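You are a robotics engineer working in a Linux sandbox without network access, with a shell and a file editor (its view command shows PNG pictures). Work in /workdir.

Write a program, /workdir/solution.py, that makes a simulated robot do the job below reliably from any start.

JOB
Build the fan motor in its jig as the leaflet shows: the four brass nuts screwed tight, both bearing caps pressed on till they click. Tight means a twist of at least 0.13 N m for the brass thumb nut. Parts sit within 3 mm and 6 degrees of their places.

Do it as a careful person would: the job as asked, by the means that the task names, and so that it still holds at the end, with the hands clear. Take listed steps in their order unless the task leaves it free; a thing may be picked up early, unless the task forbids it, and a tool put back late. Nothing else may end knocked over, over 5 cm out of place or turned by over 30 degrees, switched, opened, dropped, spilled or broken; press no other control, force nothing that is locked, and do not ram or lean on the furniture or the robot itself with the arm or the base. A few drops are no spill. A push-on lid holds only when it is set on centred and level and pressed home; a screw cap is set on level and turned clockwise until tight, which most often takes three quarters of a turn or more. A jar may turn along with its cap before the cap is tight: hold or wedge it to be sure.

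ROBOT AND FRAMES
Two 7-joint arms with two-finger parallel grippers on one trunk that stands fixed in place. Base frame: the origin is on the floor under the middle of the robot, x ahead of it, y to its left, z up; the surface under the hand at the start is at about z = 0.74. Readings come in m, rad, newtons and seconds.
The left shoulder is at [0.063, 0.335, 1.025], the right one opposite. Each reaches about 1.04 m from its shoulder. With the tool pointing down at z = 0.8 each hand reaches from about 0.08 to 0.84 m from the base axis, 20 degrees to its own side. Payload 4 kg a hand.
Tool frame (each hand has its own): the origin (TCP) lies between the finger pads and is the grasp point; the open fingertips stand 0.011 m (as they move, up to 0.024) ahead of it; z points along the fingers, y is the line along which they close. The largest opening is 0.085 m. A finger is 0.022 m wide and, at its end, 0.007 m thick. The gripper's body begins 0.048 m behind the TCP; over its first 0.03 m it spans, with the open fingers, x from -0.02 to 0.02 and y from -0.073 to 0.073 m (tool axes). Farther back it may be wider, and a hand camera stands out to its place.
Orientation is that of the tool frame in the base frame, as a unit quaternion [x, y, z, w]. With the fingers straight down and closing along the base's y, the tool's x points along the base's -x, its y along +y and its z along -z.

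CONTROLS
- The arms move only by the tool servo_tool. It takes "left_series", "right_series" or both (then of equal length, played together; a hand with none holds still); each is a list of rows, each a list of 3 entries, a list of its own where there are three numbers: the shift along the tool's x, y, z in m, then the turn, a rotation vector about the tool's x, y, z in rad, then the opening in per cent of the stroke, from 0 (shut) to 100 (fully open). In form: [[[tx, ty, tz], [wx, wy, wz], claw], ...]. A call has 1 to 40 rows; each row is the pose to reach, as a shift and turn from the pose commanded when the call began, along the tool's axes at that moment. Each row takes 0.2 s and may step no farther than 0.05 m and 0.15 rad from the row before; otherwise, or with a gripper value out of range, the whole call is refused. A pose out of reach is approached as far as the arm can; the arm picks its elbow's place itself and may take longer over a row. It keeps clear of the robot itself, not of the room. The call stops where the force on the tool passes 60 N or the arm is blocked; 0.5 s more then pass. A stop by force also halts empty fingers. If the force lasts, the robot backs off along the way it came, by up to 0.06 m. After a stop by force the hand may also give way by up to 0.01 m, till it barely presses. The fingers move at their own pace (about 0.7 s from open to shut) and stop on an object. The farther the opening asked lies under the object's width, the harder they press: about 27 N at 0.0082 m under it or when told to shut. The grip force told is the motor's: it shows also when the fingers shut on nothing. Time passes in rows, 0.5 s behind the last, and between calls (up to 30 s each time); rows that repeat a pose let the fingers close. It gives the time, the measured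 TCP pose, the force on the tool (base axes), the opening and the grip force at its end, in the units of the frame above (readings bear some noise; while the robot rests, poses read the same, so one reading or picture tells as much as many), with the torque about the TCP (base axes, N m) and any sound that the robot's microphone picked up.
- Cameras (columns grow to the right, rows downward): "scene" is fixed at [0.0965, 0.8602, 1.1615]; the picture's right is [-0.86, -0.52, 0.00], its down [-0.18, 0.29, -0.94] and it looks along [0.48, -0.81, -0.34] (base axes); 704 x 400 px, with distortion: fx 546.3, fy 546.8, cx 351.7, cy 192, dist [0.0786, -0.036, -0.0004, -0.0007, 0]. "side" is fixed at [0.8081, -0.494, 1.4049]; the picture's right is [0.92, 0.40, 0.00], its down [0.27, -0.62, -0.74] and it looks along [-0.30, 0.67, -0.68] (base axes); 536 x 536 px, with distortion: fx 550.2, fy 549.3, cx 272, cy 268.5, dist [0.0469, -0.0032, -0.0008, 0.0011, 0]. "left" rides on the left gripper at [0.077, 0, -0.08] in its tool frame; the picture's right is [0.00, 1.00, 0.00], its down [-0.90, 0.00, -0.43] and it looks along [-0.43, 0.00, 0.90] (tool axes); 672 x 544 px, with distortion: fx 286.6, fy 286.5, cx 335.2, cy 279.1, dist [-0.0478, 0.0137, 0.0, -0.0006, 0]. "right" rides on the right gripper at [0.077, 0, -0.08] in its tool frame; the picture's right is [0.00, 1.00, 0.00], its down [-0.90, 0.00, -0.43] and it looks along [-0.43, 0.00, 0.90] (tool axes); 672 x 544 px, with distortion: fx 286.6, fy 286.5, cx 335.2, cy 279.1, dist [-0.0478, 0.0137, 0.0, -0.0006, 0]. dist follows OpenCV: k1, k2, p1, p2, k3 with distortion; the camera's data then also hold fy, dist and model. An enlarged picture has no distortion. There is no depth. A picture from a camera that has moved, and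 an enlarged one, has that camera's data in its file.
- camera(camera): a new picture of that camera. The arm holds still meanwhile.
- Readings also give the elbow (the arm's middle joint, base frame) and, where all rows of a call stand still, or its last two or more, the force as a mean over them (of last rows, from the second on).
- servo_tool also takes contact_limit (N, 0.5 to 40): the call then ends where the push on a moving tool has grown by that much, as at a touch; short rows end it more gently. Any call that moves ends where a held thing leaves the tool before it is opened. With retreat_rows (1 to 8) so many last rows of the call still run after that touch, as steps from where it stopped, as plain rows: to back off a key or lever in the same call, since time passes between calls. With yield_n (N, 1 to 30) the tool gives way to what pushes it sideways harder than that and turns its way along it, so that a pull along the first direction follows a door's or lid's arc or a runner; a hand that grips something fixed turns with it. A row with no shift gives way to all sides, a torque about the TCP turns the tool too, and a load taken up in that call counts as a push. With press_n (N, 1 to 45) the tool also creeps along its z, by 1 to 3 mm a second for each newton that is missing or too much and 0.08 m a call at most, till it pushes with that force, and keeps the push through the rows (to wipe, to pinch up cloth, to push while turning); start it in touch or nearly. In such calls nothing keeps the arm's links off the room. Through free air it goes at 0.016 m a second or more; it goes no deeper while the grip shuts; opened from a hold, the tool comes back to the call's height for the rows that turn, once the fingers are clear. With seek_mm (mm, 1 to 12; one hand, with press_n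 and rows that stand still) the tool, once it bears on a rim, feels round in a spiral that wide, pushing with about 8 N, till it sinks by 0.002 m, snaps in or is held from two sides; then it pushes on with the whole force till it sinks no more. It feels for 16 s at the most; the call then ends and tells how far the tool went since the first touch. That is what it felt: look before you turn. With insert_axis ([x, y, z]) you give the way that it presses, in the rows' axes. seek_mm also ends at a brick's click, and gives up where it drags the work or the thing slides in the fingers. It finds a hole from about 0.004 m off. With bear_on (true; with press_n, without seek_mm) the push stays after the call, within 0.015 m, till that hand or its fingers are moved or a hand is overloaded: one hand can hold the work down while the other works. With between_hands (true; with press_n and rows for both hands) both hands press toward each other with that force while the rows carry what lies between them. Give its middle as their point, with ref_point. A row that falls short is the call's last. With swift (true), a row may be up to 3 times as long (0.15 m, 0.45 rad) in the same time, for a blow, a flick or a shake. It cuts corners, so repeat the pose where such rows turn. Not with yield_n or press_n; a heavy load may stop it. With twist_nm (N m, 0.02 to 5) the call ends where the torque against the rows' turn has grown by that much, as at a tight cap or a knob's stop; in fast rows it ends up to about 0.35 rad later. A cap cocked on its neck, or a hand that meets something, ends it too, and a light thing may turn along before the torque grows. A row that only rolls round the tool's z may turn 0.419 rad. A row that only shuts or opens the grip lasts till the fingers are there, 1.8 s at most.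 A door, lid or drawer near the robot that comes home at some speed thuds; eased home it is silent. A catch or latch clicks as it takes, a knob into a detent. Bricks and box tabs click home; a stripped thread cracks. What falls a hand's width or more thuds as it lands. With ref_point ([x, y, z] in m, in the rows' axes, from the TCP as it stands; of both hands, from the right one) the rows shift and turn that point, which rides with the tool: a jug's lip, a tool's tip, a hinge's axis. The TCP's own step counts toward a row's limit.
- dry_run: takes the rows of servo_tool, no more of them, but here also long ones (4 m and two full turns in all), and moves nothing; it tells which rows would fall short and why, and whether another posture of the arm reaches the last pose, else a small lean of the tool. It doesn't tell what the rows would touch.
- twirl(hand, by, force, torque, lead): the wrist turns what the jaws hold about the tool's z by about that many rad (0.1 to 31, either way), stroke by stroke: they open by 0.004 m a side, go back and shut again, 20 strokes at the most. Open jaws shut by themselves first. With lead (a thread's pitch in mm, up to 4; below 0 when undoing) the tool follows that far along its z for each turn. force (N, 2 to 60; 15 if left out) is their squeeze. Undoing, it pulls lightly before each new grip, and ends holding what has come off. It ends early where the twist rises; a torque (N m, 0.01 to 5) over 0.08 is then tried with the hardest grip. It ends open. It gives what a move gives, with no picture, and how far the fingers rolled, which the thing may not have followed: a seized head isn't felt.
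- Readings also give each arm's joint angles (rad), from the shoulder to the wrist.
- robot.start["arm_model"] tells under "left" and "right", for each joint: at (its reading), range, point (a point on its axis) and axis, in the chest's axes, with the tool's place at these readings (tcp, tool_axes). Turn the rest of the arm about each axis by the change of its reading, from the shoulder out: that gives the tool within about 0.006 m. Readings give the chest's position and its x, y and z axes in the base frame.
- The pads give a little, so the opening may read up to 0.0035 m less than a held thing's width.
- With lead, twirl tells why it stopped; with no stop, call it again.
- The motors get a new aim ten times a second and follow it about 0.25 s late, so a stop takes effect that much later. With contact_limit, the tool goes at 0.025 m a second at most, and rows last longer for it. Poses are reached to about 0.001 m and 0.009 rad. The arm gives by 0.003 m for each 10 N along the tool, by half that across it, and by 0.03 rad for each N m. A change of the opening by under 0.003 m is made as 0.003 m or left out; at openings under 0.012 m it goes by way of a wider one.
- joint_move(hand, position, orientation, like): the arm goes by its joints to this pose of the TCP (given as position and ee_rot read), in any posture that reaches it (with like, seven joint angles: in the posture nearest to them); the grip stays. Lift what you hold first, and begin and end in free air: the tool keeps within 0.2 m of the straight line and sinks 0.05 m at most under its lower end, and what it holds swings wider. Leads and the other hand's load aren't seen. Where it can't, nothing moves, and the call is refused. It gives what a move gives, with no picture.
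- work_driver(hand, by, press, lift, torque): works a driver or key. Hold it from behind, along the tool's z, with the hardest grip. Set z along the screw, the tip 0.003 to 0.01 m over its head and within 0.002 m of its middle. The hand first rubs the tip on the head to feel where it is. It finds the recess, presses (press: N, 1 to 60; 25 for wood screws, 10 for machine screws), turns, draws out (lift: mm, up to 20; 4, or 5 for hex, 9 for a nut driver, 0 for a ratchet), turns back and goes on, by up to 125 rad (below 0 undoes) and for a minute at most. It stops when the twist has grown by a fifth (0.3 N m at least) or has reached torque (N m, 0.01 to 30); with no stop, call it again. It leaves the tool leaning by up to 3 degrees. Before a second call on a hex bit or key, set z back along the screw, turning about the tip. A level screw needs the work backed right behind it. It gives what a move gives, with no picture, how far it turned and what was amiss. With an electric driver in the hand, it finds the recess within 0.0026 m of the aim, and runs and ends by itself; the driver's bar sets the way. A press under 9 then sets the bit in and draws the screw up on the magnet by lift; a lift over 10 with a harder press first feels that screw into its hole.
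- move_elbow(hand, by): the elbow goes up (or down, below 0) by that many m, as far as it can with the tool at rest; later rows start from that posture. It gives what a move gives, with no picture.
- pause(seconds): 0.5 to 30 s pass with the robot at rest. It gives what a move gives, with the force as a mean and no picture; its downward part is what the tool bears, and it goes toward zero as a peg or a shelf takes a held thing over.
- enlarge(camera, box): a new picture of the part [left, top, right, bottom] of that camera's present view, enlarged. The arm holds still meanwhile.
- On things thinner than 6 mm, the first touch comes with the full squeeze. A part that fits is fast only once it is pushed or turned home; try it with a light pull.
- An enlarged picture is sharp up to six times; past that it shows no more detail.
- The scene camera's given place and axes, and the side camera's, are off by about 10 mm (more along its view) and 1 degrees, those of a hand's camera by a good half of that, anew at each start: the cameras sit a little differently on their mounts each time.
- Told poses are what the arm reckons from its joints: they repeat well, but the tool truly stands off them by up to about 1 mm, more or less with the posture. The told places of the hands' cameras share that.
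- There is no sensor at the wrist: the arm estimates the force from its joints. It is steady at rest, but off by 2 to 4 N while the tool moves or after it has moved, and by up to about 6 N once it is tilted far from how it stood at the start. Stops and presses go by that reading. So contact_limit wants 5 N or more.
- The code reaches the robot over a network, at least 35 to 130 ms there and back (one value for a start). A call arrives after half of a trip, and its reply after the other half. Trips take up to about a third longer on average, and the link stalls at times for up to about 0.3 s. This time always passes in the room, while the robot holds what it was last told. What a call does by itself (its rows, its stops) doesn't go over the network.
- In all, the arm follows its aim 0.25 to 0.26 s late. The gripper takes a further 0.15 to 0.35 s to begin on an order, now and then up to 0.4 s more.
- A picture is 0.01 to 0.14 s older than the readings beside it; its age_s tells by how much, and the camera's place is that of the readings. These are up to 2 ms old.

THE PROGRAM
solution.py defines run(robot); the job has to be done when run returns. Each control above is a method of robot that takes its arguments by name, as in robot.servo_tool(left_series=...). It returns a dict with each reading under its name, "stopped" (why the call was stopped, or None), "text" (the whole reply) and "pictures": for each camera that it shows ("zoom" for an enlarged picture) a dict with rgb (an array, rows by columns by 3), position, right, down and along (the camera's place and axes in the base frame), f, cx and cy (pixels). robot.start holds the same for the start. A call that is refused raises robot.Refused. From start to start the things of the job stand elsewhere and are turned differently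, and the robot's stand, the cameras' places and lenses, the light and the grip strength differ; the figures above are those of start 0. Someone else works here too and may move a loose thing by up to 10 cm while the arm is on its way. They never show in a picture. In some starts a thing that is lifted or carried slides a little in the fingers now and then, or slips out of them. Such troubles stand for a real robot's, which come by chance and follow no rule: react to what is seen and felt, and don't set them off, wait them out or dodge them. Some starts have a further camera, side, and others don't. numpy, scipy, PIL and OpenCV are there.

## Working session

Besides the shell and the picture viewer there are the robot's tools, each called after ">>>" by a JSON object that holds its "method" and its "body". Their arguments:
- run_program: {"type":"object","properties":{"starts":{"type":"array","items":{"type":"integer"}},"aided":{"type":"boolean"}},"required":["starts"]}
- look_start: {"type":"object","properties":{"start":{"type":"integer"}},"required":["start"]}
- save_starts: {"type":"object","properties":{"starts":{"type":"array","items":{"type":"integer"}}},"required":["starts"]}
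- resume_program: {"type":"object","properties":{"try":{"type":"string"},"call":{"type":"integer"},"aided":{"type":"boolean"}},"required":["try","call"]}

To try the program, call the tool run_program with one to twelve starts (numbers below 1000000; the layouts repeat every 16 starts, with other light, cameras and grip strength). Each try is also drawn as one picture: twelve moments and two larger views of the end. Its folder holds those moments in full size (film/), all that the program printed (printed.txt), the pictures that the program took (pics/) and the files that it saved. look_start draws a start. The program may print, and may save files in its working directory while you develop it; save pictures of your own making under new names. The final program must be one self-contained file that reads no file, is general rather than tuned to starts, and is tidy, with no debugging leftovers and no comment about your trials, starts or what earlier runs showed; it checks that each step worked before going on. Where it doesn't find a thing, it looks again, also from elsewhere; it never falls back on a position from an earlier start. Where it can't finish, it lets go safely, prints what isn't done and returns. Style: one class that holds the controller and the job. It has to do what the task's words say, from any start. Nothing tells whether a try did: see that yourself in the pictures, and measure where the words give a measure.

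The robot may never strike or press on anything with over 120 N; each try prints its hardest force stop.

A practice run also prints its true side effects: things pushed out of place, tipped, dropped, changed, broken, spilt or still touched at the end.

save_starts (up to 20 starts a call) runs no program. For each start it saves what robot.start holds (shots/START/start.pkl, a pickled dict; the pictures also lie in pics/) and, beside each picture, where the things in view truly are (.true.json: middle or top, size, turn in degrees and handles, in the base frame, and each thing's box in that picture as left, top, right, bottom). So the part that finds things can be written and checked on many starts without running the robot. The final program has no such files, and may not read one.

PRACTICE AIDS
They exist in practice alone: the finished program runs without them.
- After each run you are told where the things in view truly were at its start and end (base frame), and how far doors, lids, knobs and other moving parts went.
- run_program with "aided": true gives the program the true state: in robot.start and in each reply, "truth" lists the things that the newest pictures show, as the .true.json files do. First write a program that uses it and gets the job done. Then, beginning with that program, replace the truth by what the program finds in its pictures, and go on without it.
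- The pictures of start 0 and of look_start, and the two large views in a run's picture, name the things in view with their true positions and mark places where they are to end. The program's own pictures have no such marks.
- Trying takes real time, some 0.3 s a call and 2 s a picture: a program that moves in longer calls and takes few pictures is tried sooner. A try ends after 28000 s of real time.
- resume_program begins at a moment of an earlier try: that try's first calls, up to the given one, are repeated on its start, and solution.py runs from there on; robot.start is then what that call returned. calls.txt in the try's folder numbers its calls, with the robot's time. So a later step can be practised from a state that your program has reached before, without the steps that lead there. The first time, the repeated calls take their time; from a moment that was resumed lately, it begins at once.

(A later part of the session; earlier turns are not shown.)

```bash
cd /workdir && ls -la . src dev runs && cat src/00_head.py src/10_motion.py
```

```text
.:
total 76
drwxr-xr-x  9 agent agent  4096 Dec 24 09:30 .
drwxr-xr-x 22 root  root   4096 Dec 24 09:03 ..
drwxr-xr-x  2 agent agent  4096 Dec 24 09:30 __pycache__
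drwxr-xr-x  2 agent agent  4096 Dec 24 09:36 dev
drwxr-xr-x  2 agent agent  4096 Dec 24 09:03 pics
drwxr-xr-x 12 agent agent  4096 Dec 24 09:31 runs
drwxr-xr-x 18 agent agent  4096 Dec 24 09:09 shots
-rw-r--r--  1 agent agent 33068 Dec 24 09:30 solution.py
drwxr-xr-x  2 agent agent  4096 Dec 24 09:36 src
drwxr-xr-x  3 agent agent  4096 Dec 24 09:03 start0

dev:
total 20636
drwxr-xr-x 2 agent agent    4096 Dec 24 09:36 .
drwxr-xr-x 9 agent agent    4096 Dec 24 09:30 ..
-rw-r--r-- 1 agent agent 1563194 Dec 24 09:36 a.png
-rw-r--r-- 1 agent agent 1120060 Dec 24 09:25 b.png
-rwxr-xr-x 1 agent agent     283 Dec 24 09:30 build.sh
-rw-r--r-- 1 agent agent    3117 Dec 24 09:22 cal0.py
-rw-r--r-- 1 agent agent     176 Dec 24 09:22 e0.npy
-rw-r--r-- 1 agent agent    2967 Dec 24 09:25 geo0.py
-rw-r--r-- 1 agent agent    1527 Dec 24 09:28 hooks.py
-rw-r--r-- 1 agent agent    1617 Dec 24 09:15 lay.py
-rw-r--r-- 1 agent agent     690 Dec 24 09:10 layouts.py
-rw-r--r-- 1 agent agent 4634954 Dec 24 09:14 leaf.png
-rw-r--r-- 1 agent agent 2444327 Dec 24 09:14 leafL.png
-rw-r--r-- 1 agent agent 2401118 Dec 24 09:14 leafR.png
-rw-r--r-- 1 agent agent    2671 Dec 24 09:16 lib0.py
-rw-r--r-- 1 agent agent 2243924 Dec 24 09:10 m_left0.png
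-rw-r--r-- 1 agent agent 2239073 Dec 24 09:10 m_left1.png
-rw-r--r-- 1 agent agent 2165772 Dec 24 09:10 m_right0.png
-rw-r--r-- 1 agent agent 2228215 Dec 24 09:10 m_right1.png
-rw-r--r-- 1 agent agent     494 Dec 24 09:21 mont.py
-rw-r--r-- 1 agent agent    2529 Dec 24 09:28 off.py
-rw-r--r-- 1 agent agent    2569 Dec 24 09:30 p1.py
-rw-r--r-- 1 agent agent     760 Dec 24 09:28 t1.py
-rw-r--r-- 1 agent agent     584 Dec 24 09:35 t2.py
-rw-r--r-- 1 agent agent    1422 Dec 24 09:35 t3.py
-rw-r--r-- 1 agent agent    2619 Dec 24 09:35 t4.py
-rw-r--r-- 1 agent agent    1991 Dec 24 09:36 t5.py
-rw-r--r-- 1 agent agent    1271 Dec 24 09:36 t6.py

runs:
total 48
drwxr-xr-x 12 agent agent 4096 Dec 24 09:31 .
drwxr-xr-x  9 agent agent 4096 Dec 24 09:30 ..
drwxr-xr-x  4 agent agent 4096 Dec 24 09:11 002_start0
drwxr-xr-x  4 agent agent 4096 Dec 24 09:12 003_start0
drwxr-xr-x  4 agent agent 4096 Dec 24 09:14 004_start0
drwxr-xr-x  4 agent agent 4096 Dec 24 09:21 005_start0
drwxr-xr-x  4 agent agent 4096 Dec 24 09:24 006_start0
drwxr-xr-x  4 agent agent 4096 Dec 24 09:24 006_start14
drwxr-xr-x  4 agent agent 4096 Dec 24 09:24 006_start7
drwxr-xr-x  4 agent agent 4096 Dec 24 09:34 007_start0
drwxr-xr-x  4 agent agent 4096 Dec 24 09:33 007_start1
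drwxr-xr-x  4 agent agent 4096 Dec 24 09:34 007_start10

src:
total 48
drwxr-xr-x 2 agent agent  4096 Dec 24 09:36 .
drwxr-xr-x 9 agent agent  4096 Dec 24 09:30 ..
-rw-r--r-- 1 agent agent  6496 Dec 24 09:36 00_head.py
-rw-r--r-- 1 agent agent  4334 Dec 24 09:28 10_motion.py
-rw-r--r-- 1 agent agent 11416 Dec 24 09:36 20_vision.py
-rw-r--r-- 1 agent agent  7660 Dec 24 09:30 30_setup.py
-rw-r--r-- 1 agent agent  2586 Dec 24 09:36 40_find.py
"""Builds the fan motor in its jig, step by step as the leaflet shows.

The hand cameras are calibrated on the jig. Every part is then located by fitting an edge
model to enlarged pictures: on the bench, in the fingers, and once more in its place.
Lengths are in millimetres and poses are 4 x 4 matrices in the base frame. A part's own
frame has its origin in the middle of its foot, with z along its axis.
"""
from types import SimpleNamespace as Record

import cv2
import numpy as np
from numpy.linalg import inv, norm
from scipy import ndimage
from scipy.optimize import least_squares
from scipy.spatial.transform import Rotation

HANDS = {"left": 1, "right": -1}
UP = np.array([0.0, 0.0, 1.0])
QUARTER = np.pi / 2
CORNERS = np.array([[1, 1], [-1, -1], [-1, 1], [1, -1]])


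def ring(bore, radius, top, bevel=0.4, floors=(0.3, 0.3)):
    return [(bore, floors[0]), (bore, top - 0.5), (bore + 0.4, top), (radius - bevel, top),
            (radius, top - bevel - 0.1), (radius, floors[1])]


# Each shape as seen from above: its (radius, height) corners from the axis outward.
PROFILES = {
    "jig": [(7, 0), (7, 16)],
    "studded bell": [(5, 0), (5, 4), *ring(8.2, 15.9, 13, floors=(4, 4)), (32.8, 4), (32.8, 30)],
    "front bell": [(5, 20), (5, 24), *ring(8.2, 15.9, 33, floors=(24, 24))],
    "stator": [(22.45, 10), (22.45, 26)],
    "rotor": [(0, 118), (2.7, 118), (4, 116.7), (4, 56), (19.55, 56), (19.55, 54), (21.85, 54),
              (21.85, 38)],
    "bearing": ring(4.25, 8, 17, 1.0, (0.3, 1)),
    "felt ring": ring(8.25, 12.9, 8),
    "blue cap": ring(4.93, 15.5, 10, floors=(8.2, 0.3)),
    "black cap": ring(4.93, 15.5, 10, floors=(8.2, 0.3)),
    "spacer": ring(4.22, 7, 10),
    "thrust ring": ring(4.22, 9, 7),
    "slinger": ring(4.22, 8, 9),
    "nut": [(2.8, 0), (2.8, 10), (9.25, 10), (9.25, 0)],
}
SQUARE = ("studded bell", "stator", "front bell")
HALF_SIDE = 38.0
STUDS = 29.0 * CORNERS
JIG_HALF = np.array([62.5, 67.5])
JIG_SCREWS = np.c_[CORNERS * [51.0, 56.0], np.full(4, 16.7)]

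# How each part shows from above: the height and radii of its plainest circles, and the
# ranges of hue, saturation and brightness (against the mat's) between them.
ANY_HUE = (-180, 180)
LOOKS = {
    "studded bell": (30, (32.8,), ANY_HUE, (0, 0.3), (0.7, 9)),
    "front bell": (24, (22.5, 27.5), ANY_HUE, (0, 0.3), (0.7, 9)),
    "stator": (31, (23, 32), (5, 35), (0.5, 1), (0.4, 9)),
    "rotor": (55, (19.55, 21.85), ANY_HUE, (0, 0.3), (0.7, 9)),
    "bearing": (16.5, (4.4, 7.9), (15, 40), (0.35, 1), (0.5, 9)),
    "felt ring": (8, (8.4, 12.8), ANY_HUE, (0, 0.4), (1.0, 9)),
    "blue cap": (10, (5.1, 15.4), (-165, -110), (0.2, 1), (0.5, 9)),
    "black cap": (10, (5.1, 15.4), ANY_HUE, (0, 0.3), (0, 1.15)),
    "spacer": (10, (4.4, 6.9), ANY_HUE, (0, 0.3), (1.0, 9)),
    "thrust ring": (7, (4.4, 8.9), (-20, 14), (0.3, 1), (0.6, 9)),
    "slinger": (9, (4.4, 7.9), (35, 65), (0.35, 1), (0.9, 9)),
    "nut": (10, (2.8, 9.0), (32, 70), (0.1, 1), (0.6, 9)),
}
LARGE = SQUARE + ("rotor",)
MAT_TINT = np.array([0.76, 1.0, 0.85])

BENCH = 740.0       # the bench top, roughly; it is measured at the jig
WRIST = 309.5       # from the TCP back to the wrist's centre
REACH = 724.0       # from the shoulder to the wrist, with the elbow still a little bent
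TWIST = 2.45        # how far the hand may be turned from the arm's own direction


def frame(position=(0, 0, 0), turn=(0, 0, 0)):
    pose = np.eye(4)
    pose[:3, :3] = Rotation.from_rotvec(turn).as_matrix()
    pose[:3, 3] = position
    return pose


def upright(position, yaw=0.0):
    return frame(position, yaw * UP)


def tool_frame(position, heading, lean=0.0):
    """Fingers down, the camera toward `heading`, the fingers leaning that way by `lean`."""
    return upright(position, heading) @ frame(turn=(0, -lean, 0)) @ np.diag([1.0, -1, -1, 1])


def shifted(pose, shift):
    return frame(shift) @ pose


def apply(pose, points):
    return np.asarray(points, float) @ pose[:3, :3].T + pose[:3, 3]


def yaw_of(pose):
    return np.arctan2(pose[1, 0], pose[0, 0])


def tilt_of(pose):
    return np.arccos(np.clip(pose[2, 2], -1, 1))


def wrap(angle, period=2 * np.pi):
    return (angle + period / 2) % period - period / 2


def unit(vectors):
    return vectors / (norm(vectors, axis=-1, keepdims=True) + 1e-12)


def sample(image, pixels):
    """The image's values at sub-pixel places, zero outside it."""
    flat = pixels.reshape(-1, pixels.shape[-2], 2).astype(np.float32)
    values = cv2.remap(image, flat, None, cv2.INTER_LINEAR)
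    return values.reshape(pixels.shape[:-1] + image.shape[2:])


def arc(radius, z, centre=(0, 0), start=0.0, span=2 * np.pi):
    """Edge samples along a level arc: rows of position and direction."""
    count = int(np.clip(radius * 6, 24, 72) * span / (2 * np.pi)) + 1
    a = start + (np.arange(count) + 0.5) * span / count
    return np.c_[centre[0] + radius * np.cos(a), centre[1] + radius * np.sin(a), z + 0 * a,
                 -np.sin(a), np.cos(a), 0 * a]


def line(start, end, step=2.5):
    start, end = np.array(start, float), np.array(end, float)
    count = int(norm(end - start) / step) + 1
    share = (np.arange(count)[:, None] + 0.5) / count
    return np.c_[start + share * (end - start), np.tile(unit(end - start), (count, 1))]


def repeated(edges, times):
    """The edges, repeated evenly round the z axis."""
    edges = np.vstack(edges).reshape(-1, 3)
    return [apply(frame(turn=2 * np.pi * k / times * UP), edges).reshape(-1, 6)
            for k in range(times)]


class FanMotorBuilder:
    def __init__(self, robot):
        self.robot = robot
        self.reading = start = robot.start
        chest = np.eye(4)
        chest[:3, :3] = np.array(start["chest axes"]).T
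        chest[:3, 3] = 1e3 * np.array(start["chest position"])
        self.arms = {}
        for hand in HANDS:
            model = start["arm_model"][hand]
            tool = frame(1e3 * np.array(start[f"{hand}_position"]))
            tool[:3, :3] = Rotation.from_matrix(
                chest[:3, :3] @ np.array(model["tool_axes"]).T).as_matrix()
            lens = start["pictures"][hand]
            self.arms[hand] = Record(
                shoulder=apply(chest, 1e3 * np.r_[model["point"][0][:2], model["point"][1][2]]),
                roll_sense=np.sign(model["axis"][6][2]), lens=lens,
                mount=inv(tool) @ self.camera_pose(lens), correction=np.eye(4),
                opening=85.0, jig=None)
        self.jig = None
        self.bench = BENCH

    # ------------------------------------------------------------------ motion

    def command(self, control, **arguments):
        self.reading = getattr(self.robot, control)(**arguments)
        return self.reading

    def tool(self, hand):
        return frame(1e3 * np.array(self.reading[f"{hand}_position"]),
                     Rotation.from_quat(self.reading[f"{hand}_ee_rot"]).as_rotvec())

    def width(self, hand):
        return 1e3 * self.reading[f"{hand}_grip_width"]

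    def bearing_from_shoulder(self, hand, point):
        offset = point[:2] - self.arms[hand].shoulder[:2]
        return np.arctan2(offset[1], offset[0])

    def twist(self, hand, pose):
        return wrap(yaw_of(pose) - self.bearing_from_shoulder(hand, pose[:3, 3]))

    def stretch(self, hand, pose):
        return norm(apply(pose, (0, 0, -WRIST)) - self.arms[hand].shoulder)

    def reaches(self, hand, pose):
        return 300 < self.stretch(hand, pose) < REACH and abs(self.twist(hand, pose)) < TWIST

    def swing(self, hand, start, goal):
        """The turn about the vertical from start to goal that stays in the wrist's range."""
        rolled = self.arms[hand].roll_sense * self.reading[f"{hand}_joint angles"][6]
        now = rolled + wrap(self.twist(hand, start) - rolled)
        return (self.twist(hand, goal) - now + self.bearing_from_shoulder(hand, goal[:3, 3])
                - self.bearing_from_shoulder(hand, start[:3, 3]))

    @staticmethod
    def blend(start, goal, share, swing=0.0):
        rest = Rotation.from_matrix((inv(start) @ frame(turn=-swing * UP) @ goal)[:3, :3])
        pose = frame(turn=share * swing * UP) @ start @ frame(turn=share * rest.as_rotvec())
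        pose[:3, 3] = start[:3, 3] + share * (goal[:3, 3] - start[:3, 3])
        return pose

    def pace(self, path, step):
        """Poses one row apart along a path of poses, easing in and out."""
        cost = [max(norm(b[:3, 3] - a[:3, 3]) / step,
                    Rotation.from_matrix(a[:3, :3].T @ b[:3, :3]).magnitude() / 0.145, 1e-6)
                for a, b in zip(path, path[1:])]
        along = np.r_[0, np.cumsum(cost)]
        shares = [1.0] * int(np.ceil(along[-1]))
        if step > 15 and along[-1] > 0.4:
            shares = [0.5] + shares[1:] + [0.5, 0.15]
        marks = np.interp(np.cumsum(shares) / sum(shares) * along[-1], along, range(len(path)))
        legs = np.minimum(marks.astype(int), len(path) - 2)
        return [self.blend(path[i], path[i + 1], mark - i) for i, mark in zip(legs, marks)]

    def play(self, tracks, **options):
        """Sends each hand through its list of poses, one row a pose."""
        length = max(map(len, tracks.values()))
        size = int(np.ceil(length / np.ceil(length / 36)))
        for first in range(0, length, size):
            series = {}
            for hand, poses in tracks.items():
                origin, previous, rows = inv(self.tool(hand)), np.array([0, 0, 0, 1.0]), []
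                for index in range(first, min(first + size, length)):
                    step = origin @ poses[min(index, len(poses) - 1)]
                    q = Rotation.from_matrix(step[:3, :3]).as_quat()
                    previous = q = q if q @ previous >= 0 else -q
                    turn = unit(q[:3]) * 2 * np.arctan2(norm(q[:3]), q[3])
                    rows.append([(step[:3, 3] / 1e3).tolist(), turn.tolist(),
                                 min(100.0, self.arms[hand].opening / 0.85)])
                series[f"{hand}_series"] = rows
            if self.command("servo_tool", **series, **options)["stopped"]:
                break
        return self.reading

    def move(self, hand, *path, step=40.0, hold=0, **options):
        poses = self.pace([self.tool(hand), *path], step)
        return self.play({hand: poses + poses[-1:] * hold}, **options)

    def sweep(self, hand, goal):
        """Close poses on the straight way from where the hand is to the goal."""
        start = self.tool(hand)
        swing = self.swing(hand, start, goal)
        count = int(max(norm(goal[:2, 3] - start[:2, 3]) / 8, abs(swing) / 0.08)) + 2
        return [self.blend(start, goal, share, swing) for share in np.linspace(0, 1, count)]

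    def set_grip(self, hand, opening):
        self.arms[hand].opening = opening
        return self.play({hand: [self.tool(hand)]})
```

```bash
cd /workdir && cat src/20_vision.py src/30_setup.py
```

```text
    # ------------------------------------------------------------------ pictures

    @staticmethod
    def camera_pose(picture):
        axes = np.array([picture["right"], picture["down"], picture["along"]]).T
        return frame(1e3 * np.array(picture["position"]), Rotation.from_matrix(axes).as_rotvec())

    def enlarge(self, hand, box):
        reply = self.robot.enlarge(camera=hand, box=[int(round(edge)) for edge in box])
        return self.make_view(hand, reply["pictures"]["zoom"])

    def make_view(self, hand, picture):
        told, arm = self.camera_pose(picture), self.arms[hand]
        rgb = np.asarray(picture["rgb"], np.float32)
        return Record(hand=hand, rgb=rgb, told=told, pose=told @ arm.correction,
                      tool=told @ inv(arm.mount), width=self.width(hand), f=picture["f"],
                      centre=np.array([picture["cx"], picture["cy"]]), slopes=self.slopes(rgb))

    def shoot(self, hand, points, margin):
        """An enlarged picture that just holds the points, with a margin round them."""
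        arm = self.arms[hand]
        size = np.array(arm.lens["rgb"].shape[1::-1], float)
        local = apply(inv(self.tool(hand) @ arm.mount @ arm.correction), np.atleast_2d(points))
        depth = np.maximum(local[:, 2:], 20)
        rays = np.vstack([local[:, :2] - margin, local[:, :2] + margin]) / np.vstack([depth] * 2)
        bend = 1 + arm.lens["dist"][0] * np.minimum((rays ** 2).sum(1, keepdims=True), 1)
        pixels = np.clip(arm.lens["f"] * rays * bend + [arm.lens["cx"], arm.lens["cy"]], 0, size)
        half = size / 2 * np.clip((np.ptp(pixels, axis=0) / size).max(), 1 / 6, 1)
        middle = np.clip((pixels.min(0) + pixels.max(0)) / 2, half, size - half)
        return self.enlarge(hand, np.r_[middle - half, middle + half])

    @staticmethod
    def project(view, points):
        local = (points - view.pose[:3, 3]) @ view.pose[:3, :3]
        return view.f * local[..., :2] / np.maximum(local[..., 2:], 1) + view.centre

    @staticmethod
    def on_plane(view, pixels, z):
        rays = (np.asarray(pixels, float) - view.centre) / view.f
        rays = np.concatenate([rays, np.ones_like(rays[..., :1])], -1) @ view.pose[:3, :3].T
        return view.pose[:3, 3] + rays * (z - view.pose[2, 3]) / np.minimum(rays[..., 2:], -0.2)

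    @staticmethod
    def slopes(rgb):
        smooth = cv2.GaussianBlur(rgb, (0, 0), 0.7)
        return cv2.Scharr(smooth, -1, 1, 0) / 32, cv2.Scharr(smooth, -1, 0, 1) / 32

    @staticmethod
    def edge_field(slopes):
        """Each pixel's edge direction as a doubled angle, weighted by a saturating contrast."""
        gx, gy = slopes
        xx, yy, xy = (gx * gx).sum(2), (gy * gy).sum(2), (gx * gy).sum(2)
        contrast = np.sqrt(xx + yy) + 1e-3
        return np.dstack([xx - yy, 2 * xy]) / (contrast * (contrast + 8))[..., None]

    # ------------------------------------------------------------------ edge models

    @staticmethod
    def surface(kind, points):
        """The height of a shape's upper surface over points of its own frame."""
        radii, heights = np.array(PROFILES[kind], float).T
        radius = np.hypot(points[..., 0], points[..., 1])
        round_part = kind not in SQUARE and kind != "jig"
        z = np.interp(radius, radii + 1e-6 * np.arange(len(radii)), heights, left=-np.inf,
                      right=-np.inf if round_part else heights[-1])
        if kind == "stator":
            z = z + 2 * np.sqrt(np.maximum(25 - (radius - 27.5) ** 2, 0))
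        half = JIG_HALF if kind == "jig" else HALF_SIDE
        return np.where((np.abs(points[..., :2]) <= half).all(-1), z, -np.inf)

    @staticmethod
    def outline(kind, eye):
        """All edges of a shape, with the flanks of its cylinders as seen from `eye`."""
        def turned(profile, centre=(0, 0)):
            found = [arc(radius, z, centre) for radius, z in profile if radius > 0]
            offset = eye[:2] - centre
            for (radius, top), (below, foot) in zip(profile, profile[1:]):
                if radius == below and top > foot and norm(offset) > 1.5 * radius:
                    for side in (-1, 1):
                        a = np.arctan2(*offset[::-1]) + side * np.arccos(radius / norm(offset))
                        xy = centre + radius * np.array([np.cos(a), np.sin(a)])
                        found.append(line([*xy, foot], [*xy, top], max(1.5, (top - foot) / 25)))
            return found

        profile = PROFILES[kind]
        edges, top = turned(profile), profile[-1][1]
        if kind == "jig":
            x, y = JIG_HALF
            edges += [arc(3.85, screw[2], screw[:2]) for screw in JIG_SCREWS] * 2
            edges += repeated([line((x, 8 - y, top), (x, y - 8, top), 4),
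                               line((8 - x, y, top), (x - 8, y, top), 4)], 2)
            edges += repeated([line((d, -16, 27), (d, 16, 27)) for d in (40.5, 50.5)], 4)
        elif kind in SQUARE:
            edges += repeated([line((HALF_SIDE, -32, top), (HALF_SIDE, 32, top), 2),
                               line((HALF_SIDE, 32, top), (32, HALF_SIDE, top), 2)], 4)
            if kind == "studded bell":
                for stud in STUDS:
                    edges += [arc(1.6, 80, stud)] + turned([(2.4, 70), (2.4, 33)], stud)[2:]
            else:
                edges += [arc(3, top, stud) for stud in STUDS] * 2
            if kind != "stator":
                floor = 4 if kind == "studded bell" else top
                edges += repeated([arc(r, floor, start=-0.17, span=0.34) for r in (22.5, 27.5)], 8)
        return np.vstack(edges)

    def visible_edges(self, view, kind, pose, screens=()):
        """The shape's edges that neither itself, the fingers nor the `screens` hide."""
        eye = view.pose[:3, 3]
        edges = self.outline(kind, apply(inv(pose), eye))
        points = apply(pose, edges[:, :3])
        pixels = self.project(view, points)
        seen = ((pixels > 3) & (pixels < np.array(view.rgb.shape[1::-1]) - 4)).all(1)
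        rays = points[:, None] + unit(eye - points)[:, None] * np.geomspace(0.3, 60, 24)[:, None]
        for other, place in [(kind, pose), *screens]:
            local = apply(inv(place), rays)
            seen &= ~((local[..., 2] > 0)
                      & (local[..., 2] < self.surface(other, local) - 0.02)).any(1)
        local, eye = apply(inv(view.tool), points), apply(inv(view.tool), eye)
        for x in (11.5, 0, -11.5):
            share = (eye[0] - x) / np.maximum(eye[0] - local[:, :1], 1e-3)
            _, y, z = (eye + share * (local - eye)).T
            seen &= ~((share[:, 0] < 1) & (z < self.fingertip(view.width) + 0.5)
                      & (abs(abs(y) - view.width / 2 - 8) < 8))
        return edges[seen]

    @staticmethod
    def fingertip(opening):
        """How far the fingertips stand ahead of the TCP; they swing on links."""
        return np.sqrt(57.0 ** 2 - (opening / 2 - 5) ** 2) - 32.6

    def edge_pixels(self, view, pose, edges):
        pixels = self.project(view, apply(pose, edges[:, :3]))
        along = unit(self.project(view, apply(pose, edges[:, :3] + 0.1 * edges[:, 3:])) - pixels)
        return pixels, np.c_[-along[:, 1], along[:, 0]]

    @staticmethod
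    def scale(view, point):
        """Pixels per millimetre at a point."""
        return view.f / max((point - view.pose[:3, 3]) @ view.pose[:3, 2], 20)

    def search(self, view, kind, guesses, span, screens=()):
        """The best match among the guessed poses, each shifted level by up to `span`."""
        scale = self.scale(view, guesses[0][:3, 3])
        step = max(span / 20, 1.2 / scale)
        field = cv2.GaussianBlur(self.edge_field(view.slopes), (0, 0), 0.5 * step * scale)
        ticks = step * np.arange(-int(span / step), int(span / step) + 1)
        shifts = np.stack(np.meshgrid(ticks, ticks, [0.0]), -1).reshape(-1, 1, 3)
        best, found = -np.inf, guesses[0]
        for guess in guesses:
            edges = self.visible_edges(view, kind, guess, screens)
            edges = edges[::len(edges) // 300 + 1]
            if len(edges) < 12:
                continue
            nx, ny = self.edge_pixels(view, guess, edges)[1].T
            met = sample(field, self.project(view, apply(guess, edges[:, :3]) + shifts))
            scores = (met[..., 0] * (nx * nx - ny * ny) + met[..., 1] * 2 * nx * ny).mean(1)
            if scores.max() > best:
                best, found = scores.max(), shifted(guess, shifts[scores.argmax(), 0])
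        return found

    def match(self, view, pixels, normals, reach):
        """For each model edge: the offset to the picture's edge beside it, and a weight."""
        ticks = np.arange(-2 * np.ceil(reach) - 1, 2 * np.ceil(reach) + 2) / 2
        places = pixels[:, None] + ticks[:, None] * normals[:, None]
        gx, gy = (sample(slope, places) for slope in view.slopes)
        nx, ny = normals[:, None, :1], normals[:, None, 1:]
        across, along = norm(gx * nx + gy * ny, axis=2), norm(gx * ny - gy * nx, axis=2)
        across = ndimage.gaussian_filter1d(across, 0.8, axis=1, mode="nearest")
        before, here, after = across[:, :-2], across[:, 1:-1], across[:, 2:]
        peak = (here >= before) & (here > after) & (here > 1.5) & (here > 1.5 * along[:, 1:-1])
        merit = peak * here / (here + 8)
        pick = np.arange(len(pixels)), (merit / (1 + (1.5 * ticks[1:-1] / reach) ** 2)).argmax(1)
        nudge = 0.25 * (after - before)[pick] / np.maximum((2 * here - before - after)[pick], 1e-6)
        return ticks[1:-1][pick[1]] + np.clip(nudge, -0.5, 0.5), merit[pick]

    def refine(self, views, kind, pose, slack, screens=()):
        """Fits the pose to the edges in the views; gives it with the share of edges found.

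        `slack` says how far the pose may be off: in level place, height, tilt and yaw.
        """
        level, height, tilt, yaw = slack
        round_part = kind not in SQUARE and kind != "jig"
        spread = np.array([level, level, height, tilt, tilt, 0 if round_part else yaw]) + 1e-7
        pivot = apply(pose, (0, 0, max(z for _, z in PROFILES[kind]) / 2))
        start, change, support = pose, np.zeros(6), 0.0
        for reach in (5, 3.5, 2.5, 2, 1.5, 1.5):
            matrix, vector, found = np.diag(spread ** -2), -change / spread ** 2, []
            for view in views:
                edges = self.visible_edges(view, kind, pose, screens)
                if len(edges) < 12:
                    return pose, 0.0
                pixels, normals = self.edge_pixels(view, pose, edges)
                offset, weight = self.match(view, pixels, normals, reach)
                found.append((weight > 0) & (abs(offset) < 1.2))
                points = apply(pose, edges[:, :3])
                motions = [*np.eye(3), *(np.cross(axis, points - pivot) for axis in np.eye(3))]
                slope = np.array([((self.project(view, points + 1e-3 * motion) - pixels)
                                   * normals).sum(1) * 1e3 for motion in motions])
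                weight = 0.3 * weight / (1 + (2.5 * offset / reach) ** 2)
                matrix = matrix + (slope * weight) @ slope.T
                vector = vector + (slope * weight) @ offset
            change = change + np.linalg.solve(matrix, vector)
            pose = frame(pivot + change[:3], change[3:]) @ frame(-pivot) @ start
            support = np.concatenate(found).mean()
        return pose, support

    # ------------------------------------------------------------------ jig and calibration

    def plan_view(self, view, z, cell):
        """The view redrawn on the level plane at height z, with each cell's place."""
        height, width = view.rgb.shape[:2]
        corners = self.on_plane(view, [[0, 0], [width, 0], [0, height], [width, height]], z)
        low = np.maximum(corners.min(0)[:2], view.pose[:2, 3] - 450)
        high = np.minimum(corners.max(0)[:2], view.pose[:2, 3] + 450)
        x, y = np.meshgrid(*(np.arange(a, b, cell) for a, b in zip(low, high)))
        places = np.dstack([x, y, np.full_like(x, z)])
        blur = max(0.4 * cell * self.scale(view, corners.mean(0)), 0.1)
        return sample(cv2.GaussianBlur(view.rgb, (0, 0), blur), self.project(view, places)), places

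    @staticmethod
    def correlate(field, edges, cell):
        """How well level edges match a plan view's edge field, for each place of their origin."""
        half = int(np.abs(edges[:, :2]).max() / cell) + 2
        columns, rows = np.rint(edges[:, :2] / cell).astype(int).T + half
        tx, ty = edges[:, 3], edges[:, 4]
        score = 0
        for channel, weights in enumerate((ty * ty - tx * tx, -2 * tx * ty)):
            kernel = np.zeros((2 * half + 1, 2 * half + 1), np.float32)
            np.add.at(kernel, (rows, columns), weights / len(edges))
            score = score + cv2.filter2D(field[..., channel], -1, kernel,
                                         borderType=cv2.BORDER_CONSTANT)
        return score

    @staticmethod
    def peaks(score, apart, count):
        cells = np.argwhere((score == ndimage.maximum_filter(score, apart)) & (score > 0))
        return [tuple(cell) for cell in cells[np.argsort(-score[tuple(cells.T)])[:count]]]

    def spot_jig(self, view, bench):
        """The jig's pose in a wide view, with the share of its edges found."""
        rgb, places = self.plan_view(view, bench + 16, 2.0)
        red, green, blue = np.moveaxis(rgb, 2, 0)
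        brown = ((red > 1.12 * green) & (green < 1.7 * blue + 10)).astype(np.float32)
        mat = (green > 1.05 * red).astype(np.float32)
        score = (cv2.blur(brown, (55, 55)) - 0.5).clip(0) * cv2.blur(mat, (95, 95))
        fits = [(None, 0.0)]
        for cell in self.peaks(score, 50, 3):
            guesses = [upright(self.on_plane(view, self.project(view, places[cell]), z + 16)
                               - 16 * UP, yaw)
                       for yaw in np.radians(np.arange(-90, 90, 3)) for z in (bench - 6, bench + 6)]
            pose = self.search(view, "jig", guesses, 30)
            fits.append(self.refine([view], "jig", pose, (10, 15, 0.01, 0.1)))
        return max(fits, key=lambda fit: fit[1])

    def calibrate(self, hand, views):
        """Finds how the hand's camera truly sits, from views of the jig at different angles."""
        arm, seen = self.arms[hand], []
        marks = np.vstack([JIG_SCREWS, (0, 0, 16)])
        for view in views:
            ray = unit(self.jig[:3, 3] - view.pose[:3, 3])
            guesses = [shifted(self.jig, depth * ray) @ frame(turn=yaw * UP)
                       for depth in range(-20, 21, 4) for yaw in (-0.025, 0, 0.025)]
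            pose = self.search(view, "jig", guesses, 28)
            for _ in range(2):
                pose, support = self.refine([view], "jig", pose, (10, 10, 0.03, 0.05))
            if support > 0.6:
                seen.append((view, self.project(view, apply(pose, marks))))
        if len(seen) < 4:
            return False

        def misfit(x):
            jig = upright(x[6:9], x[9])
            errors = [x[:3] / 30, x[3:6] / 0.05]
            for view, pixels in seen:
                view.pose = view.told @ frame(x[:3], x[3:6])
                errors.append((self.project(view, apply(jig, marks)) - pixels).ravel())
            return np.concatenate(errors)

        fit = least_squares(misfit, np.r_[np.zeros(6), self.jig[:3, 3], yaw_of(self.jig)],
                            x_scale="jac", loss="soft_l1")
        arm.correction, arm.jig = frame(fit.x[:3], fit.x[3:6]), upright(fit.x[6:9], fit.x[9])
        self.note("calib", hand, len(seen), fit.x[:3], 1e3 * fit.x[3:6], fit.x[6:9], 1e3 * fit.x[9], fit.fun.std())  # DEV
        return fit.fun.std() < 1.5

    def vantage(self, hand, point, heading, lean, height, slant):
        """A pose `height` over the point from which the camera sees it `slant` off the vertical.

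        Where that is out of reach, the nearest pose toward the shoulder.
        """
        pose = tool_frame(point + height * UP, heading, lean)
        eye = (pose @ self.arms[hand].mount)[:3, 3] - point
        wanted = eye[2] * np.tan(slant) * np.array([np.cos(heading), np.sin(heading)])
        return self.within_reach(hand, shifted(pose, np.r_[wanted - eye[:2], 0]))

    def within_reach(self, hand, pose):
        inward = unit((self.arms[hand].shoulder - apply(pose, (0, 0, -WRIST))) * [1, 1, 0])
        for _ in range(150):
            if self.stretch(hand, pose) < REACH:
                break
            pose = shifted(pose, 3 * inward)
        return pose

    def rest_pose(self, hand):
        side = HANDS[hand]
        return tool_frame((490, side * 520, self.bench + 280), side * 0.4)

    def move_both(self, goals):
        self.play({hand: self.pace(self.sweep(hand, goal), 45) for hand, goal in goals.items()})

    def find_jig(self):
        for x, y in ((560, 200), (680, 200), (440, 200), (560, 350)):
            self.move_both({hand: tool_frame((x, side * y, self.bench + 300), 0, 0.3)
                            for hand, side in HANDS.items()})
            fits = [self.spot_jig(self.enlarge(hand, (0, 0, 672, 544)), self.bench)
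                    for hand in HANDS]
            pose, support = max(fits, key=lambda fit: fit[1])
            if support > 0.7:
                self.jig = upright(pose[:3, 3], yaw_of(pose))
                return
        raise RuntimeError("the jig was not found")

    def calibrate_hands(self):
        angles = ((0, 0.7, -0.5), (-0.7, 0.3, 0.05), (-1.6, 0, 0.1), (0, 0, 0.3), (1.6, 0, 0.35),
                  (0.7, 0.35, -0.3))
        for hand, other in (("left", "right"), ("right", "left")):
            middle, views = self.jig[:3, 3] + 16 * UP, []
            outward = self.bearing_from_shoulder(hand, middle)
            for height in (165, 190):
                for twist, lean, slant in angles:
                    goal = self.vantage(hand, middle, outward + twist, lean, height, slant)
                    if not views:
                        self.move_both({other: self.rest_pose(other)})
                    self.move(hand, *self.sweep(hand, goal), hold=1)
                    views.append(self.shoot(hand, apply(self.jig, JIG_SCREWS), 20))
                if self.calibrate(hand, views):
                    break
            else:
                raise RuntimeError(f"the {hand} camera could not be calibrated")
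            self.jig = self.arms[hand].jig
        self.bench = np.mean([arm.jig[2, 3] for arm in self.arms.values()])

    def scan(self, shift=(0, 0)):
        """Enlarged pictures of the bench all round the jig, taken by both hands."""
        views = []
        for ahead in (-130, 130):
            goals = {}
            for hand, side in HANDS.items():
                spot = np.r_[self.jig[:2, 3] + shift + (ahead, side * 200), self.bench]
                goals[hand] = self.vantage(hand, spot, 0, 0.35, 300, 0.1)
            self.move_both(goals)
            views += [self.enlarge(hand, (left, 100, left + 300, 343))
                      for hand in HANDS for left in (60, 312)]
        return views
```

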